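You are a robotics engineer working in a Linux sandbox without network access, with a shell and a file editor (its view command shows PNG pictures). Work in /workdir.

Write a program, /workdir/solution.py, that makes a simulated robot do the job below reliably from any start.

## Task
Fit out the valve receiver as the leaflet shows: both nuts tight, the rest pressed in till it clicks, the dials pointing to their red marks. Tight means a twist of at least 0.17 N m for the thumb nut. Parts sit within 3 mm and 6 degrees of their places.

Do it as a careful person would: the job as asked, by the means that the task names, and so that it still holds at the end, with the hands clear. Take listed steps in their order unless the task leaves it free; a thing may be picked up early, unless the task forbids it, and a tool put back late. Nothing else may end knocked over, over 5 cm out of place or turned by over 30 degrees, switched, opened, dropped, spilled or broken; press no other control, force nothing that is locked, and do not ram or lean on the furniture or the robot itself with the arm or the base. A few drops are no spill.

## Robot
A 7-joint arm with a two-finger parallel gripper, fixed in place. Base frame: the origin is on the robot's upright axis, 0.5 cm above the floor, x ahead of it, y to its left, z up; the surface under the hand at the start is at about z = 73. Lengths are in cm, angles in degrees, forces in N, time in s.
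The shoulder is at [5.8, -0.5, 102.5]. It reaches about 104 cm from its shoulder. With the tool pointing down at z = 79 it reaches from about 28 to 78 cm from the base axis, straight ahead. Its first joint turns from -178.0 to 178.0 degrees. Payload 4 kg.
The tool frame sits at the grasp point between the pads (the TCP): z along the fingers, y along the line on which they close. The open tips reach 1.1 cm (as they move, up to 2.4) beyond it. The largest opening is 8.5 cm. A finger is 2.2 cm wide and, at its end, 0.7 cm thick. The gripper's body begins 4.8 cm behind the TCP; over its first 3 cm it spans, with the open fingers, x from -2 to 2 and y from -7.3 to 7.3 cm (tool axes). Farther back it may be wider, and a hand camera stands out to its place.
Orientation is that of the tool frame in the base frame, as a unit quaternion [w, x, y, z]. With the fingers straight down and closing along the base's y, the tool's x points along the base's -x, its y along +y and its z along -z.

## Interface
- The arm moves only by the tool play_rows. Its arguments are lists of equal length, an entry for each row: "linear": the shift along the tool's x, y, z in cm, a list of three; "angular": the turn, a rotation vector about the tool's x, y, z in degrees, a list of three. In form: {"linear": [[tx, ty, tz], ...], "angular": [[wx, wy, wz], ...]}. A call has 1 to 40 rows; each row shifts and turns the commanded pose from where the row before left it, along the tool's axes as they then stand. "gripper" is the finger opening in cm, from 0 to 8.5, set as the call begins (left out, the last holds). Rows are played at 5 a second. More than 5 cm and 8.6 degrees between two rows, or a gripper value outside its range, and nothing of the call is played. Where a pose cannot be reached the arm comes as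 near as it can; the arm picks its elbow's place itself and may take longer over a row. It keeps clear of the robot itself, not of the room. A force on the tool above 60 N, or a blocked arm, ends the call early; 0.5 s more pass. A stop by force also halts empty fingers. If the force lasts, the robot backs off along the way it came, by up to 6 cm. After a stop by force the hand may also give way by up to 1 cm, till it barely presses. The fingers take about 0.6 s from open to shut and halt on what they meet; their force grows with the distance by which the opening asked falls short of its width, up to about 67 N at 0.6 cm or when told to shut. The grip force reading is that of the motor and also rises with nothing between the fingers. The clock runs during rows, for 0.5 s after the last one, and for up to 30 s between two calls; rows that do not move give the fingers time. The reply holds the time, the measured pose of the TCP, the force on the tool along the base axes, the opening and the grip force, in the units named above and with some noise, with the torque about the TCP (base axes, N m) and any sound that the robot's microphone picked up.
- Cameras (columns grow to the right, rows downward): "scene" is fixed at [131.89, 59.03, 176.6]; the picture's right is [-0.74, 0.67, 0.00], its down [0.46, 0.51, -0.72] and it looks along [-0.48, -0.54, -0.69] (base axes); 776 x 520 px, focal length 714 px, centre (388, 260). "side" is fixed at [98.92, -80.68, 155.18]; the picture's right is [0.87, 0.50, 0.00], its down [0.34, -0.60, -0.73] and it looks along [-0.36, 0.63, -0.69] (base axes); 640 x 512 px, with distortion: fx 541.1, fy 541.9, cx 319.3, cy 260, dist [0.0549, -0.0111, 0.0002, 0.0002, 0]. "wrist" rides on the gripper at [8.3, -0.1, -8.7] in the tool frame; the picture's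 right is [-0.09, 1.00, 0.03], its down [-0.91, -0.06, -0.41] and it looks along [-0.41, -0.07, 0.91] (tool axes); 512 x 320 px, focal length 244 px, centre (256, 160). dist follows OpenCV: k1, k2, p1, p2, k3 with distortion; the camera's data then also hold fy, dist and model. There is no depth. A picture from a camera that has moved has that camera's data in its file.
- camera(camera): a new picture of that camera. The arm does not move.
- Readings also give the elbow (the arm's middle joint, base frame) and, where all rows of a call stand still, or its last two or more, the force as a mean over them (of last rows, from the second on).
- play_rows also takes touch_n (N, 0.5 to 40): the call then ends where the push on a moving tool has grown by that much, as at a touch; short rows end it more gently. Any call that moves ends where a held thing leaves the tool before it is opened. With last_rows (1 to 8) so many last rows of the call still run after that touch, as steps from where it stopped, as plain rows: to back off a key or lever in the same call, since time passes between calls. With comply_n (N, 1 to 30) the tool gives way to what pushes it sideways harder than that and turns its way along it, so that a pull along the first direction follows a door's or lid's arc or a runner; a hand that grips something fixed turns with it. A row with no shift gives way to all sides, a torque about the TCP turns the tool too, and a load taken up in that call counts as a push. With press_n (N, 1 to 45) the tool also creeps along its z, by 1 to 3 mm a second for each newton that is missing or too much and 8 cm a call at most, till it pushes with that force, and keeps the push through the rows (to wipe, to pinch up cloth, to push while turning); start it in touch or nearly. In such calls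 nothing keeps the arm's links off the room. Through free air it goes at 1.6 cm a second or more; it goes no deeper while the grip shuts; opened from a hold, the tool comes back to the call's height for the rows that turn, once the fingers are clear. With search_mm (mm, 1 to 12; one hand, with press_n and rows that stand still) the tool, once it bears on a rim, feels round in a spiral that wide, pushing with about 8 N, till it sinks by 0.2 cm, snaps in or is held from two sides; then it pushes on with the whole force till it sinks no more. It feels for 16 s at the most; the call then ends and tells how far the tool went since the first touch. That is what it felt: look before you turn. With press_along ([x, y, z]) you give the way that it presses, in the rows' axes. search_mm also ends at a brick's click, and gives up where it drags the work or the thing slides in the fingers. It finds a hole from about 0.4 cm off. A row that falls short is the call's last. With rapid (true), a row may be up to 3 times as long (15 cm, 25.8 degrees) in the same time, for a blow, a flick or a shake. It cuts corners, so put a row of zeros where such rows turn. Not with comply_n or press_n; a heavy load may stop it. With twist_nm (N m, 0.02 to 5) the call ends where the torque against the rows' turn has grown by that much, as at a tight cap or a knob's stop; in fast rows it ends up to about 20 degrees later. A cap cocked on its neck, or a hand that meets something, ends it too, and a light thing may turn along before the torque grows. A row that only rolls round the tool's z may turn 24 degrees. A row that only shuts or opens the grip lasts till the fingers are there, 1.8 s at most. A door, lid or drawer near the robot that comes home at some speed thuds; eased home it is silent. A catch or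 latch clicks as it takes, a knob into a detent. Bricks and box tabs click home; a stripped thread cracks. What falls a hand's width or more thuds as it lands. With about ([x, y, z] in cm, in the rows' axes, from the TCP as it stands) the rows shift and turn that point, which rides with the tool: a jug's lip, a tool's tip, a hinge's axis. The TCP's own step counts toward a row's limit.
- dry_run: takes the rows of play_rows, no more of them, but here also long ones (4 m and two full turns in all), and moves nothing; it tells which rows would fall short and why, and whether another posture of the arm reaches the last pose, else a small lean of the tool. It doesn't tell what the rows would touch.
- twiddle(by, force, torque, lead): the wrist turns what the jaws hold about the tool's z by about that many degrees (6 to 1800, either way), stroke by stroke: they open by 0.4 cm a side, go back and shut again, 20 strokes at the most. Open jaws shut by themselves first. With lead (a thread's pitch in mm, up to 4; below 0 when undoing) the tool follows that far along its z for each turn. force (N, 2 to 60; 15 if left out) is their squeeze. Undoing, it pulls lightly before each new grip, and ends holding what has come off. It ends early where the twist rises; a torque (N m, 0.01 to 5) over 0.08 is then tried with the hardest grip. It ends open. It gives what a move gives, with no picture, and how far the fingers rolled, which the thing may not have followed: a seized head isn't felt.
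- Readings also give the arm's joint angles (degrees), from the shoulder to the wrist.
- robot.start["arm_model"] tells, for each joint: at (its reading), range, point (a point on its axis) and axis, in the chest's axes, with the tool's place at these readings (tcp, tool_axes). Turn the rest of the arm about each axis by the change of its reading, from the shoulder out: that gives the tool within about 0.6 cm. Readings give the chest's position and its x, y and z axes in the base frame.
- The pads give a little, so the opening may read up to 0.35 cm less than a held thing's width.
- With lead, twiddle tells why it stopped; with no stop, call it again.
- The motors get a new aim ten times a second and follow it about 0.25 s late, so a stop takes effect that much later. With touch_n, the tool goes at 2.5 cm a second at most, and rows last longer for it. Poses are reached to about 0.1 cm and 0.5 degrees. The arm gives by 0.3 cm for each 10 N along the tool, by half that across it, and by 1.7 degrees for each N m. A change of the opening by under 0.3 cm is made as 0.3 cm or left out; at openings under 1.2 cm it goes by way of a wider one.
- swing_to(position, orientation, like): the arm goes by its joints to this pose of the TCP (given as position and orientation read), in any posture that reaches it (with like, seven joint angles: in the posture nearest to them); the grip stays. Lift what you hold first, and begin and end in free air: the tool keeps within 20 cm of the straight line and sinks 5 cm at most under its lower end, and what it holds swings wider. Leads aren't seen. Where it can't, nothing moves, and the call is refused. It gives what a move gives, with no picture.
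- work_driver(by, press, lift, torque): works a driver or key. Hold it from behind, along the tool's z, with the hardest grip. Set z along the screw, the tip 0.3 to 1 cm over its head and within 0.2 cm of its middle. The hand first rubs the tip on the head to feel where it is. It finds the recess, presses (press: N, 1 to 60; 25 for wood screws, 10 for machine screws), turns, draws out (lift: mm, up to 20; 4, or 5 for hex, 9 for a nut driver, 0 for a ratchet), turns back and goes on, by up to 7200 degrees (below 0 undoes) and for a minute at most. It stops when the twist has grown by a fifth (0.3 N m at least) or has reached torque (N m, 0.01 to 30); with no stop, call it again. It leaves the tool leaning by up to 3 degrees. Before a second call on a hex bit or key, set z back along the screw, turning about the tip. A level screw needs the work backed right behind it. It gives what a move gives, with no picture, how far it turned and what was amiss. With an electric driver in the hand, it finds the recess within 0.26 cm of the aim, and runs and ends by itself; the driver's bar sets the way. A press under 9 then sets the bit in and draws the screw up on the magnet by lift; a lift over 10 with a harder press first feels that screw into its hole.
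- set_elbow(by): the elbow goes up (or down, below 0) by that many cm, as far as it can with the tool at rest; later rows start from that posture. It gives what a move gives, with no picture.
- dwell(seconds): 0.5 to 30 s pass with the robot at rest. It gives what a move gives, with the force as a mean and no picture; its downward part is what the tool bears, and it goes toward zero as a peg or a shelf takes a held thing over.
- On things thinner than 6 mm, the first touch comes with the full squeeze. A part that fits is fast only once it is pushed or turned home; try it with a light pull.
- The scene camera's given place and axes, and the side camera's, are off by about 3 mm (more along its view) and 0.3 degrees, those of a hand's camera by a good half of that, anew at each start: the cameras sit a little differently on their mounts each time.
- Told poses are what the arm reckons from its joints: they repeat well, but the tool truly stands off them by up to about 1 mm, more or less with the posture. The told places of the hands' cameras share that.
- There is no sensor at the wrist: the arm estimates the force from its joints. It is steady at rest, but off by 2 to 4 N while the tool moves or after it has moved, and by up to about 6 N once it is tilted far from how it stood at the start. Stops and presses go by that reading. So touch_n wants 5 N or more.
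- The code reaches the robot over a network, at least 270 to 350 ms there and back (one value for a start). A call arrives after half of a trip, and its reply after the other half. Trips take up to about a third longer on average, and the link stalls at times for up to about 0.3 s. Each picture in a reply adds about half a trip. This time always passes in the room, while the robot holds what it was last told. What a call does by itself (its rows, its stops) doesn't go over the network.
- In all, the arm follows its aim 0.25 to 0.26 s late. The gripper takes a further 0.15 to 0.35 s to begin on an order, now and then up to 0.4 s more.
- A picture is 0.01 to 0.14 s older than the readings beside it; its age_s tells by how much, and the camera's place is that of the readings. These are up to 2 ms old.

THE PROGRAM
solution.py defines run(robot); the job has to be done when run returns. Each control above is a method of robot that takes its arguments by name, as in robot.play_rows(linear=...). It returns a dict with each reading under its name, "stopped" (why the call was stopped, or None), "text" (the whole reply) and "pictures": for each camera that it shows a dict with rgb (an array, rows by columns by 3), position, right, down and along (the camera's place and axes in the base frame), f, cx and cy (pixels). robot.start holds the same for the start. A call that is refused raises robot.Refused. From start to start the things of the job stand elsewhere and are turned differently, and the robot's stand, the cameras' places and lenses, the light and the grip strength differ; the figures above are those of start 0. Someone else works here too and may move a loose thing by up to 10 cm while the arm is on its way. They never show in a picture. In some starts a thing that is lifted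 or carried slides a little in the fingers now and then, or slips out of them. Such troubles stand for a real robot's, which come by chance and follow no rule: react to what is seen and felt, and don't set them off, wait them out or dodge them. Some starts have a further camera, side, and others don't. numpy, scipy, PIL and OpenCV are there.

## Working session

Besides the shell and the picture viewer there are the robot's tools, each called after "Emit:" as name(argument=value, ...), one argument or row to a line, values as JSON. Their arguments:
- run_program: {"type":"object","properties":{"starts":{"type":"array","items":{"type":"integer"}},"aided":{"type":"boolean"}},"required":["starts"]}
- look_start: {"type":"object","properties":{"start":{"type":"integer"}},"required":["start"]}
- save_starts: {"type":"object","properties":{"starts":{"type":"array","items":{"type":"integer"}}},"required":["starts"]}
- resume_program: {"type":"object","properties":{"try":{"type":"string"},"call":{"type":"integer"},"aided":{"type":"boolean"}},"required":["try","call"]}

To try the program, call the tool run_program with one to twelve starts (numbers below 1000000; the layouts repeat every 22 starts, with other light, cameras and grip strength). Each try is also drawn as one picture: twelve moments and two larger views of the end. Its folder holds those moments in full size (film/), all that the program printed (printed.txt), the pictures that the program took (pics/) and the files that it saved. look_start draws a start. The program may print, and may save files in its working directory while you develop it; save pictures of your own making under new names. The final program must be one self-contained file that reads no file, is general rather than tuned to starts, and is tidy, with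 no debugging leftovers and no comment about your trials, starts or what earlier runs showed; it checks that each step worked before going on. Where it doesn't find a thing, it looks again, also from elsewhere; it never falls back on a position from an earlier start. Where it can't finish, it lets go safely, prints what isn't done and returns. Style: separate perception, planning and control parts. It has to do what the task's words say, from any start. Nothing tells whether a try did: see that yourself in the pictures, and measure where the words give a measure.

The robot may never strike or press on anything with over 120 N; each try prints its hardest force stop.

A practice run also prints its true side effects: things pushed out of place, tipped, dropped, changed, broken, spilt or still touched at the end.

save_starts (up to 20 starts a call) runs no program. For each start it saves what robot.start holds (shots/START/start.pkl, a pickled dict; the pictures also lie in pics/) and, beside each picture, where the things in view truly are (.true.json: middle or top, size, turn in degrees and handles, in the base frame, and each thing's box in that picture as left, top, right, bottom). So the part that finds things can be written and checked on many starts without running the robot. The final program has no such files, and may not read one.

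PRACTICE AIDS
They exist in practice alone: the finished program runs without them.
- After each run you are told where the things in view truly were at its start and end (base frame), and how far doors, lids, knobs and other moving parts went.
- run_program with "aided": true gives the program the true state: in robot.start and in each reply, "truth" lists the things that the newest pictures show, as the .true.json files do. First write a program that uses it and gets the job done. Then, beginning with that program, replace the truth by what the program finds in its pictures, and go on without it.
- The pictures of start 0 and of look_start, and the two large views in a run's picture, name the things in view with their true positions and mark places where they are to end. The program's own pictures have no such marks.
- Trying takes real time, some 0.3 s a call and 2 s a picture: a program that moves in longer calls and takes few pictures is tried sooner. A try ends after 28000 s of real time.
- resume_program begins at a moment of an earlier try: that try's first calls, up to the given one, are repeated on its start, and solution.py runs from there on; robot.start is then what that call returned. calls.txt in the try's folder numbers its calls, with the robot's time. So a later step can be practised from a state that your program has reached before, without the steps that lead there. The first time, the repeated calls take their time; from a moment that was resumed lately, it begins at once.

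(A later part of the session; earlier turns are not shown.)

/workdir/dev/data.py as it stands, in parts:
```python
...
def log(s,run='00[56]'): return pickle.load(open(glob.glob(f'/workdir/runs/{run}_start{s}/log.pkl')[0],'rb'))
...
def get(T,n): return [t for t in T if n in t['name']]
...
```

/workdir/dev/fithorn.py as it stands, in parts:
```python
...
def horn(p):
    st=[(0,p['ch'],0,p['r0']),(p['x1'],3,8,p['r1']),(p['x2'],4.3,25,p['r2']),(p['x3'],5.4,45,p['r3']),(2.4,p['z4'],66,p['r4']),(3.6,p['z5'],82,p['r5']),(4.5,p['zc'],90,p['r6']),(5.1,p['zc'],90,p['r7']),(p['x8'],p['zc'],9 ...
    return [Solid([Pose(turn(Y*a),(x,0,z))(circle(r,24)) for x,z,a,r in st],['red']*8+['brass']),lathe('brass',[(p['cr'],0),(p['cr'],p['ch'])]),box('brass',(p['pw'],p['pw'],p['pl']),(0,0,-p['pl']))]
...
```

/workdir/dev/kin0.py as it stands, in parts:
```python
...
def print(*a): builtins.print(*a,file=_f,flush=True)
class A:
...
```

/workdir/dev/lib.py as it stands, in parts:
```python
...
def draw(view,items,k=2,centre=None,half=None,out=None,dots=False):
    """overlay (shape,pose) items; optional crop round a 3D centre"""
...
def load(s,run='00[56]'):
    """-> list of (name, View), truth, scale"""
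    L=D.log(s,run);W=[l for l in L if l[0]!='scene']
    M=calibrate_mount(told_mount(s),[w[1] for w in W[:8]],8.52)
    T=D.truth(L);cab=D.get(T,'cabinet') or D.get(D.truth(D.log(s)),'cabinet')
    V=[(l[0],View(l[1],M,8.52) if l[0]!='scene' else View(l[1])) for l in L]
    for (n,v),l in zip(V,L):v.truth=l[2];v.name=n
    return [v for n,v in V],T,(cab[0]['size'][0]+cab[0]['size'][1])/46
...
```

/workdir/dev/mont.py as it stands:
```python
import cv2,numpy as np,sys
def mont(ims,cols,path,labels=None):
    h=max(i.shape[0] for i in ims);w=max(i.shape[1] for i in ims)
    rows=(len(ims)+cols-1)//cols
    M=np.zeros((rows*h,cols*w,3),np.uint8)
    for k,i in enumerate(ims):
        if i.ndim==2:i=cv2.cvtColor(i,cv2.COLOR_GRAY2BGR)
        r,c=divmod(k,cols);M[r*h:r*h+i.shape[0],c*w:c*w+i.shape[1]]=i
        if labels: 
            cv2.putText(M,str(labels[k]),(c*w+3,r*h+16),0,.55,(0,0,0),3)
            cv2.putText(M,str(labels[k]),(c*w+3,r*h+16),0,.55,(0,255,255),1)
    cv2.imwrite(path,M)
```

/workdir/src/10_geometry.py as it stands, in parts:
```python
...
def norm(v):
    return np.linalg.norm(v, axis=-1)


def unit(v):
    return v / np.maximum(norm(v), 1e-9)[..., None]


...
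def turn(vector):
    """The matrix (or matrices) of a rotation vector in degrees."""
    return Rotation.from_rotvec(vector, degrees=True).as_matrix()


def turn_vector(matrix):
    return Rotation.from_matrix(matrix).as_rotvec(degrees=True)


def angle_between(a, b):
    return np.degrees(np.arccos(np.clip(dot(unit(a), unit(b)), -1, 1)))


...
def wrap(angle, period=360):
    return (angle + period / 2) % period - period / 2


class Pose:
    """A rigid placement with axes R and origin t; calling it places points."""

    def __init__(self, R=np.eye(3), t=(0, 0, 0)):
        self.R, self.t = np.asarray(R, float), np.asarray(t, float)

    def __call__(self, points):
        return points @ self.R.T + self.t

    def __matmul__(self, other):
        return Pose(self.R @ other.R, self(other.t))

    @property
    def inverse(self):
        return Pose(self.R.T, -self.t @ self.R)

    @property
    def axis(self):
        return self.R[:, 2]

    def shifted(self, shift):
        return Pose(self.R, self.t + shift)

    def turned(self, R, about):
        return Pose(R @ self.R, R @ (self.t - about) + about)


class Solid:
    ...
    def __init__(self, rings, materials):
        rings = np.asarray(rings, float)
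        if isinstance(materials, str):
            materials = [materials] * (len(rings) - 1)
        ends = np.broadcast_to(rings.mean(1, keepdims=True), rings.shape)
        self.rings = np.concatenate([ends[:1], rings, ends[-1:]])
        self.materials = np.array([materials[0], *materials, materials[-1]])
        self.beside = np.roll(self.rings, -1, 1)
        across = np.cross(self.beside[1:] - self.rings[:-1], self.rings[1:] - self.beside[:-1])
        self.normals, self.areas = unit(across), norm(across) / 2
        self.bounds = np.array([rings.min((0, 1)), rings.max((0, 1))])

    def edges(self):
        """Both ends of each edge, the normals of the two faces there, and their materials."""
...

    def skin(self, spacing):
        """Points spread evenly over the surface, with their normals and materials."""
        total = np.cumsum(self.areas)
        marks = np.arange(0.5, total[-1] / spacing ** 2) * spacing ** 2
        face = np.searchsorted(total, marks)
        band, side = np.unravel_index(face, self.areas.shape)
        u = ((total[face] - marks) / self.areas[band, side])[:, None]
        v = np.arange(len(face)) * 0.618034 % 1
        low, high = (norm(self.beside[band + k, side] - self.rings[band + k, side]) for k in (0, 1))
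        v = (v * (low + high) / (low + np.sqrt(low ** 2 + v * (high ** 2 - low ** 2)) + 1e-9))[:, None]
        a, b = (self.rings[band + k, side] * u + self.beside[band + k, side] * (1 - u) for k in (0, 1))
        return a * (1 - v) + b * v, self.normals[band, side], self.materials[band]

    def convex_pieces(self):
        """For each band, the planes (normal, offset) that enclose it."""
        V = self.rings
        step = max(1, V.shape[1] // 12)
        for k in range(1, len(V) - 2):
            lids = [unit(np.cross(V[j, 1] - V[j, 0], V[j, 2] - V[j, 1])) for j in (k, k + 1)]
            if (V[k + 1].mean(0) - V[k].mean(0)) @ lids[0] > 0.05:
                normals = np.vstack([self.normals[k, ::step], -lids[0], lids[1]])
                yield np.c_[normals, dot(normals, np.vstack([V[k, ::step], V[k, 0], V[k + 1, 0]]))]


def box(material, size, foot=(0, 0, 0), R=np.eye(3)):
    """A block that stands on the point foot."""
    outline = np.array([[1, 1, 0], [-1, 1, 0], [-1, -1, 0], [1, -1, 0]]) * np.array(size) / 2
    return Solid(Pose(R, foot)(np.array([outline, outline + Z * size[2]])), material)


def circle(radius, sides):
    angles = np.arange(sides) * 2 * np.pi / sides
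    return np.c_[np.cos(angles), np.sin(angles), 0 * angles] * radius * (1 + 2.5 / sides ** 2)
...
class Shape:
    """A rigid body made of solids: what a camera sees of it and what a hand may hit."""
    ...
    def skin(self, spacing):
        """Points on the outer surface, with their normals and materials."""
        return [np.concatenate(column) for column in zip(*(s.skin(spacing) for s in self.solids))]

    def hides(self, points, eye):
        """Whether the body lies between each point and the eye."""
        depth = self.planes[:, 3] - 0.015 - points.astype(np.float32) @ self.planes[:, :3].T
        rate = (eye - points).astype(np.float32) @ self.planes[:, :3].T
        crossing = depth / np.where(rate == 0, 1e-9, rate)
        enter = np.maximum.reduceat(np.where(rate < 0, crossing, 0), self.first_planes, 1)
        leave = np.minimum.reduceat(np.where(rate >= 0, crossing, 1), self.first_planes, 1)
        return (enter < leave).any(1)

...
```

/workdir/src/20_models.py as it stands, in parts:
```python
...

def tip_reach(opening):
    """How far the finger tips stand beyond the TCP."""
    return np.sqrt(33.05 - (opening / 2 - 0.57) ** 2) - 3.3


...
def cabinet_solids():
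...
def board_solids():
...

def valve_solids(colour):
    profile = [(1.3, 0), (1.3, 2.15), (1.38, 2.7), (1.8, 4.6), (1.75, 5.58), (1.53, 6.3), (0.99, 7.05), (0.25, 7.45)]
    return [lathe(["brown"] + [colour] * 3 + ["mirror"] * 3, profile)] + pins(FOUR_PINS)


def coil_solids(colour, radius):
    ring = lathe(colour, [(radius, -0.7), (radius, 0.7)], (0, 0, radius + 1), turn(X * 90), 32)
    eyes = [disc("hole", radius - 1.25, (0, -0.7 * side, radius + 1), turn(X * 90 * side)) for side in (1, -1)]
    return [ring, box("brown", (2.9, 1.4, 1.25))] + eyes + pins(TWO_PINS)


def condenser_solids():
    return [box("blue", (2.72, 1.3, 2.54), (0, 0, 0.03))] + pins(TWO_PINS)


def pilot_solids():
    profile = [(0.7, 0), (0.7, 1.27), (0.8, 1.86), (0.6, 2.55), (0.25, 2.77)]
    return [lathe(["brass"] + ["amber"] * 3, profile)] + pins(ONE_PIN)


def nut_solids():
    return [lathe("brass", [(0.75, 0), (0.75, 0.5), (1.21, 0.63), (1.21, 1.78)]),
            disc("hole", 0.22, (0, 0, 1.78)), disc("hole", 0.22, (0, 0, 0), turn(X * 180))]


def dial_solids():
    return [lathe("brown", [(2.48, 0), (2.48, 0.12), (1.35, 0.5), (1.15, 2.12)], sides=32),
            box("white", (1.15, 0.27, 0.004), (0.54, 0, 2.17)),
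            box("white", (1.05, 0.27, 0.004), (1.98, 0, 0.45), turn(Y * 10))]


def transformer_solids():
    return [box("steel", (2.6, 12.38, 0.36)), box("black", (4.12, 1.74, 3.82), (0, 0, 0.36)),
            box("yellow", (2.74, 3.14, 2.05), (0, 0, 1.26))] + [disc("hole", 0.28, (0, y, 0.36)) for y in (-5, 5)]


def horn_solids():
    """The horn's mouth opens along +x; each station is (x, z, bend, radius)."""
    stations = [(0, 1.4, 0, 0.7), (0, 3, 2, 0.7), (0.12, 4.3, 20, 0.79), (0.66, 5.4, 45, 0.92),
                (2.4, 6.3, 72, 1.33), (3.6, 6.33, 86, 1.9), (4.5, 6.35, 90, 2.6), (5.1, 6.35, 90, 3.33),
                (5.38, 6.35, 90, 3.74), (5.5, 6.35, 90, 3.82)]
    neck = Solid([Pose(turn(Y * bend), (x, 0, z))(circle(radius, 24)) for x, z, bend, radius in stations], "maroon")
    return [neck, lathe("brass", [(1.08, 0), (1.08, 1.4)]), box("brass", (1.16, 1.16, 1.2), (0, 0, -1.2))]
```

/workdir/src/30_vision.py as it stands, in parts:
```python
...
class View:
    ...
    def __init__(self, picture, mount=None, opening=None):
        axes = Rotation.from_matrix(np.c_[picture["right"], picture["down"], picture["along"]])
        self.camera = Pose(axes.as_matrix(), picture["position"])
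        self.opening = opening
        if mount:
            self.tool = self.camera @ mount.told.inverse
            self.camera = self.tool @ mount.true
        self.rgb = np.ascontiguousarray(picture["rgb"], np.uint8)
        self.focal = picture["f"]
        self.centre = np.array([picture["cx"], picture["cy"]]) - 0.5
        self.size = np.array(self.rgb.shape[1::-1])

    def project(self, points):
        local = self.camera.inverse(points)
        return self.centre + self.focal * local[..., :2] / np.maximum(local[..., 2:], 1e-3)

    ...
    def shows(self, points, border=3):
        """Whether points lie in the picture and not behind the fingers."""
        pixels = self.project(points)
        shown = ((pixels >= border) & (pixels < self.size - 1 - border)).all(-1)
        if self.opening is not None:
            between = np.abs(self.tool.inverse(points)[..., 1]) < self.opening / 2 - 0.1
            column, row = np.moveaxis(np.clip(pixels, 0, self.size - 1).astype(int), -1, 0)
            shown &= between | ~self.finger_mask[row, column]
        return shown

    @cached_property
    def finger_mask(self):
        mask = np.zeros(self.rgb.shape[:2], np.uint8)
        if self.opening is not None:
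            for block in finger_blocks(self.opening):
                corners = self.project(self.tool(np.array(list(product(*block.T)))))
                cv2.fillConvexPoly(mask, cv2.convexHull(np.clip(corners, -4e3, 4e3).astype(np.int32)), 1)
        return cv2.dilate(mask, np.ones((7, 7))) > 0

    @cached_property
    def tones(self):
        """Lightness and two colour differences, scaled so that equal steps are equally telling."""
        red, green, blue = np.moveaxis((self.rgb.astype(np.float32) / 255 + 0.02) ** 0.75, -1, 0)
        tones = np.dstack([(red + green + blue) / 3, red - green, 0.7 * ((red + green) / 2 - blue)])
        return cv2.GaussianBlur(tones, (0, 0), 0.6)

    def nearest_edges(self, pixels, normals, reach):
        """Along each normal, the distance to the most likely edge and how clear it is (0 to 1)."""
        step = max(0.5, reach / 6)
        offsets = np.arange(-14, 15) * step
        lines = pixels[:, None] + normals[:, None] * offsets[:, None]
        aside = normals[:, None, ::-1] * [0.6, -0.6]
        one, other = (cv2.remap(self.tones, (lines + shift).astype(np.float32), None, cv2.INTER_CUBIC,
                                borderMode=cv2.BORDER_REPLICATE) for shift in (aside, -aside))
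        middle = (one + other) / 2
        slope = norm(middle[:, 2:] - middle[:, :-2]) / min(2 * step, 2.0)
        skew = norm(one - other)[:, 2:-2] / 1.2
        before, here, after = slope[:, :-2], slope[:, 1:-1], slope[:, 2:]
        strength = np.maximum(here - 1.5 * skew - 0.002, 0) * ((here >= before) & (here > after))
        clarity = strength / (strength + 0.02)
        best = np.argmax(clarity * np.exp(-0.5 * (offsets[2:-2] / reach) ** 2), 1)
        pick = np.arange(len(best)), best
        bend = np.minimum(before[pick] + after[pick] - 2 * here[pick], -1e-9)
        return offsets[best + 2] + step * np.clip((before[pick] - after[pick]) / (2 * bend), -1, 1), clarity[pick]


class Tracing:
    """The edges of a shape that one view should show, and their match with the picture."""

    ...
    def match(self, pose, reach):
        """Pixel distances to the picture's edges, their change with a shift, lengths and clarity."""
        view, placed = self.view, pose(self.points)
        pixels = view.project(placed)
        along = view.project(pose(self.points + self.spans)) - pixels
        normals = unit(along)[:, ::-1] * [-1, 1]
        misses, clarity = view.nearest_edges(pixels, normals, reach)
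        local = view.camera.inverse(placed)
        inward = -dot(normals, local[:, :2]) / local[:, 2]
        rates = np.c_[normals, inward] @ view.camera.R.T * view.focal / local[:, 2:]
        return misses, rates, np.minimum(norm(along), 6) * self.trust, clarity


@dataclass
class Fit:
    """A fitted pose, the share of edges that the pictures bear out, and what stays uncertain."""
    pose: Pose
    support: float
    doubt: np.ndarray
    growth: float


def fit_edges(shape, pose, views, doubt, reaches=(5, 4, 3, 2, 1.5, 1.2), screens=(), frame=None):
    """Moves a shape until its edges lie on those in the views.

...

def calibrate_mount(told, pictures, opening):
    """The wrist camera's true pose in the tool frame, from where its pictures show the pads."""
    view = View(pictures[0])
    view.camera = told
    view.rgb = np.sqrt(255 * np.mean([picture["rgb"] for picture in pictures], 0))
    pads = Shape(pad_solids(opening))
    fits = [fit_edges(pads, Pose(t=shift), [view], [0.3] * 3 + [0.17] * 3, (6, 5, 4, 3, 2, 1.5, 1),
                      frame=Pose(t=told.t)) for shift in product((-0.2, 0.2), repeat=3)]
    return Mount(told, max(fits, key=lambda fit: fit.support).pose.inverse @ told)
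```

View /workdir/tmp/a.png

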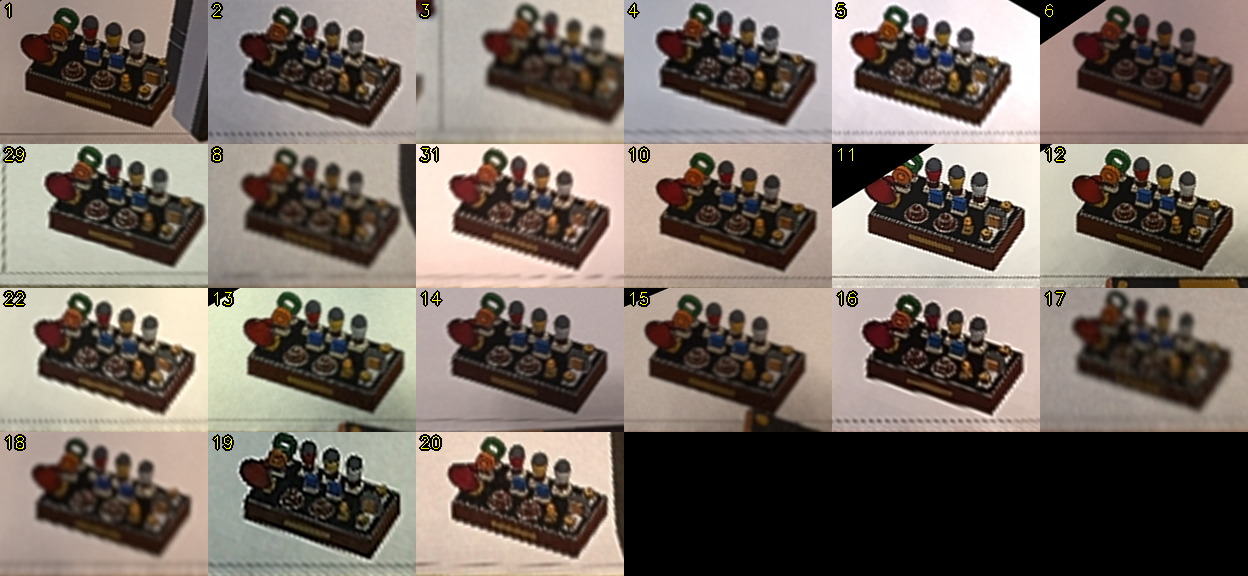

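```bash
cd /workdir
python - <<'EOF'
s=open('src/10_geometry.py').read()
a=s.index('    def skin(self, spacing):\n        """Points on the outer');b=s.index('    def hides')
s=s[:a]+'''    def skin(self, spacing):
        """Points on the surface, with their normals and materials; flat marks cover what they lie on."""
        points, normals, materials = map(np.concatenate, zip(*(s.skin(spacing) for s in self.solids)))
        keep = np.ones(len(points), bool)
        for mark in (s for s in self.solids if s.flat):
            middle = mark.bounds.mean(0)
            near = np.flatnonzero(norm(points - middle) < norm(mark.rings[1] - middle).max())
            under = (np.abs(points[near] - middle) < mark.bounds[1] - middle + 0.08).all(1)
            keep[near[under & (materials[near] != mark.materials[0])]] = False
        return points[keep], normals[keep], materials[keep]

    @cached_property
    def patches(self):
        """For each of the DIRECTIONS, surface points that face it, and their materials.

        Small patches of a material get more than their share of the points.
        """
        points, normals, materials = self.skin(self.radius / 50)
        names = sorted(set(materials) - {"hole"})
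        groups = [np.flatnonzero(materials == name) for name in names]
        chosen = np.concatenate([group[(np.arange(160) * 0.754878 % 1 * len(group)).astype(int)] for group in groups])
        labels = np.repeat(np.arange(len(names)), 160)
        shares = np.array([len(group) ** 0.6 for group in groups])[labels]
        points, picks = points[chosen], []
        for direction in DIRECTIONS:
            weights = shares * np.maximum(normals[chosen] @ direction, 0)
            weights[weights > 0] *= ~self.hides(points[weights > 0], direction * 1e3)
            total = np.cumsum(weights)
            picks.append(np.searchsorted(total, (np.arange(90) + 0.5) / 90 * total[-1]))
        return points[picks].astype(np.float32), labels[picks], names

'''+s[b:]
s=s.replace('''        self.bounds = np.array([rings.min((0, 1)), rings.max((0, 1))])
''','''        self.bounds = np.array([rings.min((0, 1)), rings.max((0, 1))])
        self.flat = norm(ends[-1, 0] - ends[0, 0]) < 0.01
''')
s=s.replace('''class Pose:''','''def spread_directions(count):
    """Unit vectors spread evenly over the sphere."""
    z = (2 * np.arange(count) + 1) / count - 1
    spin = np.arange(count) * np.pi * (3 - np.sqrt(5))
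    return np.c_[np.sqrt(1 - z ** 2) * np.cos(spin), np.sqrt(1 - z ** 2) * np.sin(spin), z]


DIRECTIONS = spread_directions(160)


class Pose:''')
open('src/10_geometry.py','w').write(s)

s=open('src/20_models.py').read()
s=s.replace('''

def tip_reach(''','''
# The ranges of hue, saturation and value in which each material shows.
ANY_HUE = (0, 360)
COLOURS = {
    "amber": [((28, 50), (0.6, 1), (0.5, 1))],
    "beech": [((22, 55), (0.2, 0.6), (0.4, 1))],
    "black": [(ANY_HUE, (0, 0.55), (0, 0.36)), (ANY_HUE, (0, 1), (0, 0.12))],
    "blue": [((206, 235), (0.35, 0.9), (0.3, 1))],
    "brass": [((25, 55), (0.6, 1), (0.25, 1)), ((30, 65), (0, 1), (0.95, 1))],
    "brown": [((0, 29), (0.45, 0.95), (0.12, 0.48))],
    "gold": [((33, 56), (0.55, 0.95), (0.4, 1))],
    "green": [((92, 145), (0.33, 0.8), (0.15, 0.85))],
    "maroon": [((-12, 18), (0.52, 1), (0.2, 0.78))],
    "mirror": [(ANY_HUE, (0, 0.55), (0, 0.3)), (ANY_HUE, (0, 1), (0, 0.17))],
    "orange": [((15, 40), (0.55, 1), (0.5, 1))],
    "purple": [((250, 325), (0.2, 1), (0.1, 1))],
    "red": [((-12, 17), (0.6, 1), (0.35, 1))],
    "silver": [(ANY_HUE, (0, 0.18), (0.3, 1))],
    "steel": [(ANY_HUE, (0, 0.4), (0.22, 1))],
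    "teal": [((150, 202), (0.3, 0.85), (0.2, 0.9))],
    "walnut": [((10, 50), (0.3, 0.9), (0.1, 0.6))],
    "white": [(ANY_HUE, (0, 0.3), (0.5, 1))],
    "yellow": [((22, 45), (0.48, 0.88), (0.3, 0.9))],
}


def tip_reach(''',1)
s=s.replace('''def valve_solids(''','''def leaflet_solids():
    return [box("white", (42, 0.1, 29.7), (0, 0, 0.3), turn(X * -30))]


def valve_solids(''')
s+='''

@dataclass(eq=False)
class Kind:
    """A sort of part. Its frame has z up when it is fitted, and its origin where it meets its seat."""
    name: str
    solids: list
    colour: str       # the material that gives it away
    period: float     # the turn about z that leaves it the same; 0 if it is round
    rests: list       # turns from upright into the ways it may lie
    twins: list       # turns about its body's middle that leave it looking much the same


def valve(colour):
    return Kind(f"{colour} valve", valve_solids(colour), colour, 90, [X * 82], [Z * a for a in range(-36, 46, 9) if a])


def coil(colour, radius):
    return Kind(f"{colour} coil", coil_solids(colour, radius), colour, 180, [X * 90, Y * 80], [])


TRANSFORMER = Kind("transformer", transformer_solids(), "black", 180, [Y * 90, X * 38], [])
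NUT = Kind("thumb nut", nut_solids(), "brass", 0, [X * 90], [X * 180])
CONDENSER = Kind("condenser", condenser_solids(), "blue", 180, [X * 90], [Y * 90, Y * 180, Y * 270])
DIAL = Kind("dial", dial_solids(), "brown", 360, [X * 180, X * 125], [Z * a for a in range(12, 360, 12)])
PILOT = Kind("pilot light", pilot_solids(), "amber", 0, [X * 88], [X * 180])
HORN = Kind("horn", horn_solids(), "maroon", 360, [Y * 90, turn_vector(turn(X * 75) @ turn(Z * 15)),
                                                   turn_vector(turn(X * -75) @ turn(Z * -15))], [])
ORANGE_COIL, GREEN_COIL = coil("orange", 2.1), coil("green", 2.7)
RED_VALVE, GOLD_VALVE, SILVER_VALVE = valve("red"), valve("gold"), valve("silver")

# The leaflet's steps in order; for each part its seat (x, y, z, turn) on the cabinet.
STEPS = [
    [(TRANSFORMER, (12, 0, 0, 0))],
    [(NUT, (12, 5, 0.4, 0)), (NUT, (12, -5, 0.4, 0))],
    [(CONDENSER, (-2.8, 0.6, 1.2, 0)), (CONDENSER, (2.8, 0.6, 1.2, 0))],
    [(DIAL, (-5.2, -4.4, 0.2, 90)), (DIAL, (1.8, -4.4, 0.2, 90))],
    [(PILOT, (7.2, -4.4, 1.2, 0))],
    [(ORANGE_COIL, (-11.6, 2, 1.2, 0)), (GREEN_COIL, (-11.6, 6, 1.2, 0))],
    [(GOLD_VALVE, (0, 5, 1.2, 0)), (RED_VALVE, (-5.5, 5, 1.2, 0)), (SILVER_VALVE, (5.5, 5, 1.2, 0))],
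    [(HORN, (-12, -2.8, 1.7, -90))],
]

# The holders on the board in which parts can stand: which kinds they take, and their seats.
HOLDERS = [
    *[((RED_VALVE, GOLD_VALVE, SILVER_VALVE), (x, 7, 1.2, 0)) for x in (-32.75, -26.05, -19.35)],
    *[((CONDENSER, ORANGE_COIL, GREEN_COIL), (x, y, 1.2, 0))
      for x, y in ((-32.15, -6.8), (-25.75, -6.8), (-31.45, 0), (-21.95, 0))],
    ((PILOT,), (-19.45, -6.8, 1.2, 0)),
    ((HORN,), (19.95, 7.2, 1.5, 0)),
]
'''
open('src/20_models.py','w').write(s)

s=open('src/30_vision.py').read()
s=s.replace('''        self.size = np.array(self.rgb.shape[1::-1])
''','''        self.size = np.array(self.rgb.shape[1::-1])
        self.votes = {}
''')
s=s.replace('''    def nearest_edges(''','''    @cached_property
    def hsv(self):
        return cv2.split(cv2.cvtColor(cv2.GaussianBlur(self.rgb, (0, 0), 0.7), cv2.COLOR_RGB2HSV_FULL))

    @cached_property
    def common(self):
        """How far each pixel has a colour that fills much of the picture, as the table's does."""
        hue, saturation, value = (channel.astype(np.float32) for channel in self.hsv)
        a, b = ((c / 9 + 30).astype(int) for c in cv2.polarToCart(saturation, hue * np.float32(np.pi / 128)))
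        cell = (a * 60 + b) * 8 + np.maximum(np.log(value / 256 + 1e-6) * 3.5 + 8, 0).astype(int)
        share = np.bincount(cell[~self.finger_mask], minlength=28800).reshape(60, 60, 8) / cell.size
        shade = np.arange(8)[:, None] - np.arange(8)
        share = cv2.boxFilter(share, -1, (3, 3), normalize=False) @ np.interp(shade, [-2, 0, 1, 3], [0, 1, 1, 0])
        return (np.clip(share / 0.08 - 0.2, 0, 1) * 100).astype(np.uint8).ravel()[cell]

    def likeness(self, material):
        """For each pixel, from 0 to 1, whether it has this material's colour."""
        steps, best = np.arange(256, dtype=np.float32), 0
        for hue, saturation, value in COLOURS[material]:
            beyond = [(np.abs(wrap(steps * 360 / 256 - sum(hue) / 2)) - (hue[1] - hue[0]) / 2) / 8]
            beyond += [np.maximum(low - steps / 255, steps / 255 - high) / 0.12 for low, high in (saturation, value)]
            h, s, v = (cv2.LUT(channel, np.clip(1 - excess, 0, 1)) for channel, excess in zip(self.hsv, beyond))
            best = np.maximum(best, h * s * v)
        return best

    def vote(self, material):
        """For each pixel, from -100 to 100, whether it speaks for this material; 0 where nothing is seen."""
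        if material not in self.votes:
            discount = 0 if material in ("teal", "black", "white") else self.common * np.float32(1.2)
            vote = cv2.GaussianBlur(self.likeness(material) * (200 - discount) - 100, (0, 0), 0.8)
            self.votes[material] = np.pad(np.where(self.finger_mask, 0, vote).astype(np.int8), 1)
        return self.votes[material]

    def cells(self, pixels):
        """The rows and columns of pixels in a map of votes."""
        return tuple(np.clip(pixels[..., k] + 1.5, 0, self.size[k] + 1).astype(int) for k in (1, 0))

    def nearest_edges(''')
s=s.replace('''        return misses, rates, np.minimum(norm(along), 6) * self.trust, clarity
''','''        return misses, rates, np.minimum(norm(along), 6) * self.trust, clarity

    def contrast(self, pose):
        """From -1 to 1, how well each material's colour ends where its outline does."""
        pixels = self.view.project(pose(self.points))
        along = self.view.project(pose(self.points + self.spans)) - pixels
        outward, total = unit(along)[:, ::-1] * [-2, 2], 0.0
        lengths = norm(along) * (self.trust == 1) * (self.materials != "hole")
        for material in set(self.materials) - {"hole"}:
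            vote, own = self.view.vote(material), self.materials == material
            inner, outer = (vote[self.view.cells(pixels[own] + side * outward[own])] / 200 for side in (-1, 1))
            total += lengths[own] @ (inner - outer)
        return total / (lengths.sum() + 5)
''')
s=s.replace('''def calibrate_mount(''','''def colour_scores(shape, rotations, middles, views):
    """From -1 to 1, how well the views' colours suit a shape, for many placements of its middle."""
    points, labels, names = shape.patches
    total = np.zeros(len(middles))
    for view in views:
        side = np.argmax(np.einsum("kij,ki->kj", rotations, view.camera.t - middles) @ DIRECTIONS.T, 1)
        turned = (np.swapaxes(rotations, 1, 2) @ view.camera.R).astype(np.float32)
        origins = view.camera.inverse(middles - rotations @ shape.middle).astype(np.float32)
        local = points[side] @ turned + origins[:, None]
        cells = view.cells(view.centre + view.focal * local[..., :2] / np.maximum(local[..., 2:], 0.1))
        total += np.array([view.vote(name) for name in names])[(labels[side], *cells)].mean(1)
    return total / 100 / max(len(views), 1)


def fit_colours(shape, seeds, views, shift, angle, rounds=7):
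    """The best colour score near the seed poses and its pose, by a narrowing random search."""
    random = np.random.default_rng(0)
    rotations, middles = np.array([seed.R for seed in seeds]), np.array([seed(shape.middle) for seed in seeds])
    heights = middles[:, 2]
    for spread in 0.72 ** np.arange(rounds + 1):
        scores = colour_scores(shape, rotations, middles, views) - 0.02 * (middles[:, 2] - heights) ** 2
        best = np.argsort(-scores)[:12]
        result = scores[best[0]], Pose(rotations[best[0]], middles[best[0]]) @ Pose(t=-shape.middle)
        parents = np.resize(best, 144)
        noise = random.normal(size=(144, 6)) * spread * (np.arange(144) >= len(best))[:, None]
        rotations = turn(noise[:, 3:] * angle) @ rotations[parents]
        middles, heights = middles[parents] + noise[:, :3] * shift, heights[parents]
    return result


def calibrate_mount(''')
open('src/30_vision.py','w').write(s)
EOF
cat > src/40_perception.py <<'EOF'


# ======================================================================================
# Perception: the things on the bench
# ======================================================================================

NOMINAL_TABLE = 73.0
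FOUND = 0.45


@dataclass(eq=False)
class Part:
    kind: Kind
    shape: Shape
    pose: Pose = None
    quality: float = 0.0
    seat: tuple = None

    @property
    def middle(self):
        return self.pose(self.shape.middle)


def level_grid(centre, half, step):
    ticks = [np.arange(-h, h + step / 2, step) for h in np.broadcast_to(half, 2)]
    x, y = np.meshgrid(*ticks, indexing="ij")
    return np.dstack([x, y, 0 * x]) + centre


def vote_map(views, material, grid):
    """The mean vote for a material, from -1 to 1, at each point of a grid."""
    total, count = 0.0, 0.0
    for view in views:
        total = total + view.vote(material)[view.cells(view.project(grid))] / 100
        count = count + view.shows(grid, 0)
    return (total - 0.2) / (count + 0.2)


def peaks(values, grid, radius, count):
    """The grid points where the mean of the values within the radius is highest."""
    cells = radius / norm(grid[0, 1] - grid[0, 0])
    smooth = cv2.GaussianBlur(values, (0, 0), 0.5 * cells)
    tops = (smooth >= cv2.dilate(smooth, np.ones((2 * int(cells) + 1,) * 2))) & (smooth > -0.7)
    return grid[tops][np.argsort(-smooth[tops])[:count]]


def spun(shape, middle, rest=np.eye(3), step=15):
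    """Poses of a shape with its middle at a point, turned all the way round."""
    return [Pose(R @ rest, middle) @ Pose(t=-shape.middle) for R in turn(np.outer(np.arange(0, 360, step), Z))]


def spot_board(views):
    """The board's rough pose (either way round) from its colour, or None."""
    grid = level_grid((20, 0, NOMINAL_TABLE + 1.3), 95, 1.0)
    teal = (vote_map(views, "teal", grid) > 0).astype(np.uint8)
    teal = cv2.morphologyEx(teal, cv2.MORPH_OPEN, np.ones((3, 3)))
    groups = cv2.connectedComponents(cv2.dilate(teal, np.ones((35, 35))))[1] * teal
    if teal.sum() < 250:
        return None
    points = grid[groups == 1 + np.argmax(np.bincount(groups.ravel())[1:])]
    (x, y), (width, depth), angle = cv2.minAreaRect(points[:, :2].astype(np.float32))
    return Pose(turn(Z * (angle + 90 * (width < depth))), (x, y, grid[0, 0, 2]))


def quality(shape, pose, views, screens=()):
    """How well the views bear out a shape at a pose: about 1 for a clear find, about 0 for nothing."""
    marks = []
    for view in views:
        tracing = Tracing(shape, pose, view, screens)
        if len(tracing.points) > 5:
            misses, _, lengths, clarity = tracing.match(pose, 1.5)
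            edges = lengths @ (clarity / (1 + (misses / 1.2) ** 2) ** 2) / (lengths.sum() + 5)
            colours = colour_scores(shape, pose.R[None], pose(shape.middle)[None], [view])[0]
            marks.append(1.2 * edges + 0.3 * colours + 0.4 * tracing.contrast(pose) - 0.2)
    return sum(marks) / (len(marks) + 0.1)


class Bench:
    """Where everything on the table is."""

    def __init__(self):
        self.scale, self.table = 1.0, NOMINAL_TABLE
        self.board = self.cabinet = self.leaflet = None
        self.board_shape = self.cabinet_shape = None
        self.leaflet_shape = Shape(leaflet_solids(), spacing=1.2)
        self.cloth = np.empty((0, 3))
        self.parts = []

    def place(self, frame, seat):
        return frame @ Pose(turn(Z * seat[3]), np.array(seat[:3]) * self.scale)

    def holders(self, kind):
        return [self.place(self.board, seat) for kinds, seat in HOLDERS if kind in kinds]

    def ground(self, points):
        """The height of the table or the board under each point."""
        on_board = (np.abs(self.board.inverse(points))[..., :2] < self.board_shape.bounds[1, :2]).all(-1)
        return np.where(on_board, self.board.t[2], self.table)

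    def over_cabinet(self, points, margin=0.0):
        return (np.abs(self.cabinet.inverse(points))[..., :2] < self.cabinet_shape.bounds[1, :2] + margin).all(-1)

    def screens(self, but=None, near=None):
        """The bodies that may hide something (near a point) from a camera."""
        return [(self.cabinet_shape, self.cabinet), (self.leaflet_shape, self.leaflet)] + [
            (part.shape, part.pose) for part in self.parts if part.pose and part is not but
            and (near is None or 1.0 < norm(part.middle - near) < part.shape.radius + 6)]

    def find_board(self, views):
        """Finds the board, and with it the table's height and the size of the whole kit."""
        rough = spot_board(views)
        if rough is None:
            return False
        best = None
        for scale, half_turn in product((0.93, 0.97, 1.01), (0, 180)):
            shape = Shape(board_solids(), scale, 0.9)
            pose = rough @ Pose(turn(Z * half_turn))
            for reaches in ((20, 14, 10, 7), (5, 3, 2, 1.5)):
                fit = fit_edges(shape, pose, views, [3, 3, 1, 0.01, 0.01, 3, 0.03], reaches)
                pose, scale = fit.pose, scale * fit.growth
                shape = Shape(board_solids(), scale, 0.9)
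            if best is None or fit.support > best[0]:
                best = fit.support, pose, scale, shape
        support, self.board, self.scale, self.board_shape = best
        self.table = self.board.t[2] - 0.8 * self.scale
        self.cabinet_shape = Shape(cabinet_solids(), self.scale, 0.5)
        shapes = {kind: Shape(kind.solids, self.scale) for step in STEPS for kind, _ in step}
        self.parts = [Part(kind, shapes[kind]) for step in STEPS for kind, _ in step]
        return support > 0.25

    def find_leaflet(self, views):
        """The leaflet stands along the board's edge."""
        beside = self.board @ Pose(t=(0, 13, self.table - self.board.t[2]))
        _, moved = fit_colours(self.leaflet_shape, [beside], views, [3, 3, 0], [0, 0, 6])
        fits = [fit_edges(self.leaflet_shape, pose, views, [2, 2, 0.01, 0.01, 0.01, 3], (6, 4, 3, 2), frame=pose)
                for pose in (beside, moved)]
        self.leaflet = max(fits, key=lambda fit: fit.support).pose

    def find_cloth(self, views):
        """Points that fill the space where all views show purple cloth."""
        plan = self.board(level_grid((0, 0, 0), (80, 40), 1.5)).reshape(-1, 3)
        plan = plan[vote_map(views, "purple", plan) > -0.2]
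        points = np.vstack([plan + Z * height for height in np.arange(0, 12, 1.5)])
        self.cloth = points[vote_map(views, "purple", points) > 0.3] if len(plan) > 20 else points[:0]

    def find_cabinet(self, views):
        shape, height = self.cabinet_shape, self.board.t[2] + 5.4 * self.scale
        grid = level_grid((*self.board.t[:2], height), 55, 1.5)
        fits = []
        for point in peaks(vote_map(views, "black", grid), grid, 9, 2):
            for seeds in np.array_split(spun(shape, point + Z * shape.middle[2], step=10), 4):
                _, pose = fit_colours(shape, seeds, views, [2.5, 2.5, 0.3], [1, 1, 10], 8)
                fits.append(fit_edges(shape, pose, views, [1, 1, 1, 3, 3, 5], (6, 4, 3, 2, 1.5)))
        best = max(fits, key=lambda fit: fit.support, default=None)
        if best and best.support > 0.25:
            self.cabinet = best.pose
            return True
        return False

    def views_of(self, point, views, screens, count=3):
        """The nearest views that show a point well."""
        around = point + 1.2 * np.array([X, Y, -X, -Y])
        clear = [view for view in views if view.shows(around).all() and not any(
            shape.hides(pose.inverse(point[None] + Z), pose.inverse(view.camera.t))[0] for shape, pose in screens)]
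        return sorted(clear, key=lambda view: norm(view.camera.t - point))[:count]

    def seeds(self, part, point):
        """The ways in which a part may rest with its telling colour at about this point."""
        shape, groups = part.shape, []
        points, labels, names = shape.patches
        key = points[labels == names.index(part.kind.colour)].mean(0)
        floor = self.cabinet.t[2] if self.over_cabinet(point) else self.ground(point)
        for rest in turn(np.array([0 * Z, *part.kind.rests])):
            lift = floor - ((shape.vertices - key) @ rest[2]).min()
            groups.append([Pose(pose.R, (*point[:2], lift)) @ Pose(t=-key) for pose in spun(shape, point, rest)])
        return groups

    def sharpen(self, part, pose, views, screens):
        """Fits a part's edges, tries the poses that look much the same, and returns (quality, pose)."""
        def fitted(start, reaches):
            found = fit_edges(part.shape, start, views, [0.3] * 3 + [10] * 3, reaches, screens).pose
            return quality(part.shape, found, views, screens), found

        best = fitted(pose, (4, 3, 2, 1.5, 1.2))
        body = part.shape.solids[0].bounds.mean(0)
        twins = [best[1] @ Pose().turned(turn(vector), body) for vector in part.kind.twins]
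        if len(twins) > 3:
            twins.sort(key=lambda twin: -quality(part.shape, twin, views))
        return max([best] + [fitted(twin, (3, 2, 1.5, 1.2)) for twin in twins[:3]], key=lambda pair: pair[0])

    def candidates(self, part, views, grid, count):
        """Likely (quality, pose) pairs for a part over a level grid of places."""
        rough = []
        places = [point for height in sorted({round(min(part.shape.radius, 3.0) / 2), round(part.shape.radius)})
                  for raised in [grid + Z * height]
                  for point in peaks(np.where(np.isnan(grid[..., 2]), -1, vote_map(
                      views, part.kind.colour, np.nan_to_num(raised))), np.nan_to_num(raised), 1.5, count)]
        for point in places:
            seen = self.views_of(point, views, self.screens(part, point))
            for seeds in self.seeds(part, point) if seen else []:
                rough.append((*fit_colours(part.shape, seeds, seen, 0.25 * part.shape.radius, 12, 2), seen))
        found = []
        for _, pose, seen in sorted(rough, key=lambda entry: -entry[0])[:2 * count]:
            score, pose = fit_colours(part.shape, [pose], seen, 0.12 * part.shape.radius, 10, 6)
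            if score > -0.1:
                pose = fit_edges(part.shape, pose, seen, [0.3] * 3 + [10] * 3, (3, 2, 1.5)).pose
                found.append((quality(part.shape, pose, seen), pose, seen))
        return found

    def is_free(self, part, pose):
        """Whether a part could be at a pose without being inside another one."""
        body = pose(part.shape.solids[0].bounds.mean(0))
        for other in self.parts:
            if other is not part and other.pose:
                low, high = other.shape.solids[0].bounds if other.kind is HORN else other.shape.bounds
                local = other.pose.inverse(body)
                if ((local > low - 0.2) & (local < high + 0.2)).all() and (
                        other.kind not in (HORN, TRANSFORMER) or norm(other.shape.vertices - local).min() < 1.5):
                    return False
        return True

    def find_parts(self, parts, views, grid, count=4):
        """Looks for these parts over a grid of places; the clearest finds are believed first."""
        for part in parts:
            part.pose, part.quality = None, 0.0
        finds = [(kind, *find) for kind, part in {part.kind: part for part in parts}.items()
                 for find in self.candidates(part, views, grid, count + 2 * (kind in (NUT, DIAL, PILOT)))]
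        for kind, mark, pose, seen in sorted(finds, key=lambda find: -find[1]):
            part = next((part for part in parts if part.kind is kind and part.pose is None), None)
            if part and mark > FOUND - 0.15 and self.is_free(part, pose):
                mark, pose = self.sharpen(part, pose, seen, self.screens(part, pose(part.shape.middle)))
                if mark > FOUND:
                    part.pose, part.quality = pose, mark

    def table_grid(self, centre, half, step=0.5):
        """Places on the table; those under the cabinet or the leaflet have no height."""
        grid = Pose(self.board.R, (*centre[:2], self.table + 0.4))(level_grid((0, 0, 0), half, step))
        x, y, _ = np.moveaxis(self.leaflet.inverse(grid), -1, 0)
        grid[self.over_cabinet(grid) | ((np.abs(x) < 21) & (y > 0.5) & (y < 30)), 2] = np.nan
        return grid

    def survey(self, views):
        if not (self.find_board(views) and self.find_cabinet(views)):
            return False
        self.find_leaflet(views)
        self.find_cloth(views)
        self.find_parts(self.parts, views, self.table_grid(self.board.t, (58, 32)))
        return True
EOF
cat > dev/testsurvey.py <<'EOF'
from lib import *
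KEY={'orange coil':'orange','green coil':'green','pilot light':'pilot','thumb nut':'nut'}
def check(B,T,verbose=False):
    out=[]
    for p in B.parts:
        ts=D.get(T,KEY.get(p.kind.name,p.kind.name))
        if p.pose is None:out.append(f'{p.kind.name} MISSING');continue
        if not ts:out.append(f'{p.kind.name} no truth');continue
        t=min(ts,key=lambda t:norm(t['centre']-p.middle));d=norm(t['centre']-p.middle);dt=angle_between(p.pose.axis,Z)-t['tilt']
        if d>.5 or abs(dt)>15 or verbose:out.append(f'{p.kind.name} d={d:.1f} tilt {t["tilt"]}{dt:+.0f} q={p.quality:.2f}')
    return out
if __name__=='__main__':
  for s in map(int,sys.argv[1:]) if sys.argv[1:] else D.STARTS:
    V,T,sc=load(s);W=[v for v in V if v.name=='survey'];B=Bench();t=time.time();ok=B.survey(W)
    b=D.get(T,'board')[0];c=D.get(T,'cabinet')[0]
    print(s,ok,f'{time.time()-t:.1f}s',round(B.scale/sc,3),round(B.table-b['foot_top_z'][0],2),B.cabinet and (B.cabinet(-2*sc*Z)-c['centre']),ok and (B.board.inverse@B.leaflet).t[:2],len(B.cloth),ok and check(B,T),'minq %.2f'%min([p.quality for p in B.parts if p.pose] or [0]),flush=True)
    if len(sys.argv)==2:mont([draw(v,[(p.shape,p.pose) for p in B.parts if p.pose]+B.screens()[:2],1.2) for v in W],2,'/workdir/tmp/a.png')
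EOF
time python dev/testsurvey.py 1 2 3 4
```

```text
1 True 6.8s 1.001 -0.08 [ 0.01  0.09 -0.19] [-1.14 13.18] 749 ['thumb nut d=0.1 tilt 0+16 q=1.03', 'thumb nut d=0.6 tilt 0+36 q=0.80', 'condenser d=0.0 tilt 90-40 q=0.68', 'dial d=1.1 tilt 12+125 q=0.50', 'dial MISSING', 'pilot light MISSING', 'orange coil d=74.5 tilt 91-52 q=0.61', 'green coil d=0.5 tilt 0+7 q=0.87'] minq 0.50
2 True 6.5s 1.001 -0.12 [ 0.11  0.19 -0.11] [ 0.01 13.04] 767 ['transformer d=19.5 tilt 0+85 q=0.91', 'thumb nut MISSING', 'dial MISSING', 'dial MISSING', 'pilot light d=0.9 tilt 87-76 q=0.53', 'silver valve d=17.5 tilt 0+23 q=0.46', 'horn d=1.6 tilt 90-2 q=0.98'] minq 0.46
3 True 7.0s 0.998 -0.09 [-0.03 -0.06 -0.19] [ 1.78 13.43] 693 ['transformer MISSING', 'thumb nut d=0.4 tilt 0+35 q=0.68', 'thumb nut MISSING', 'condenser d=0.2 tilt 90-47 q=0.62', 'condenser d=0.4 tilt 90-23 q=0.51', 'dial d=17.5 tilt 0+117 q=0.46', 'pilot light MISSING', 'green coil d=0.6 tilt 0+11 q=0.66', 'horn MISSING'] minq 0.46
4 True 7.3s 1.002 0.02 [-0.07  0.1  -0.13] [-0.   13.02] 764 ['thumb nut d=0.3 tilt 0+19 q=0.89', 'thumb nut MISSING', 'condenser d=0.7 tilt 90-38 q=0.87', 'condenser d=0.1 tilt 90-41 q=0.80', 'dial d=1.2 tilt 0+138 q=0.55', 'dial MISSING', 'pilot light MISSING', 'silver valve MISSING'] minq 0.55
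real	0m28.308s
user	0m27.993s
sys	0m0.129s
```

```bash
cd /workdir && cat > tmp/t5.py <<'EOF'
import sys;sys.path.insert(0,'/workdir/dev')
from lib import *
from testsurvey import KEY
R=pickle.load(open('/workdir/tmp/parts.pkl','rb'))+pickle.load(open('/workdir/tmp/horn.pkl','rb'))
K={KEY.get(k.name,k.name):k for st in STEPS for k,_ in st}
ims=[];A={}
for s in (1,2,3,4,6,10):
    V,T,sc=load(s);W=[v for v in V if v.name=='survey'];B=Bench()
    for r in R:
        if r[1:3]==(s,'00[56]'):
            sh=Shape(K[r[0]].solids,sc);po=fit_edges(sh,r[3],[V[i] for i in r[4]],[.2]*3+[5]*3).pose;seen=B.views_of(po(sh.middle),W,[])
            if not seen:continue
            c,p2=fit_colours(sh,[po],seen,.3,10);f=fit_edges(sh,po,seen,[.3]*3+[10]*3,(3,2,1.5))
            A.setdefault(r[0],[]).append([len(seen),colour_scores(sh,po.R[None],po(sh.middle)[None],seen)[0],np.mean([Tracing(sh,po,v).contrast(po) for v in seen]),quality(sh,po,seen),c,angle_between(p2.axis,po.axis),f.support,angle_between(f.pose.axis,po.axis)])
    if s in(1,3):
        v=W[4];ims+=[v.rgb[...,::-1]]+[(v.vote(m).astype(int)+120).astype('u1') for m in('brown','brass')]
for k in A:print(k.ljust(14),np.median(A[k],0))
mont([i[20:300,60:460] for i in ims],3,'/workdir/tmp/a.png')
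EOF
python tmp/t5.py
```

```text
gold valve     [3.   0.47 0.49 0.7  0.53 4.67 0.46 0.74]
orange         [ 3.    0.63  0.54  0.73  0.68 11.5   0.45  0.93]
green          [ 3.    0.47  0.75  0.69  0.67 12.72  0.37  2.76]
condenser      [ 3.    0.62  0.59  0.63  0.77 21.78  0.37  1.18]
pilot          [ 3.    0.43  0.54  0.55  0.61 13.4   0.39  1.73]
nut            [ 3.    0.45  0.68  0.77  0.61 14.99  0.55  5.52]
dial           [ 3.    0.56  0.55  0.77  0.66 13.26  0.49  0.81]
transformer    [3.   0.63 0.44 0.69 0.7  6.58 0.47 0.48]
red valve      [3.   0.5  0.48 0.64 0.62 2.04 0.44 0.81]
silver valve   [3.   0.55 0.49 0.8  0.65 4.31 0.53 0.52]
horn           [2.5  0.58 0.61 0.76 0.74 4.78 0.43 0.75]
```

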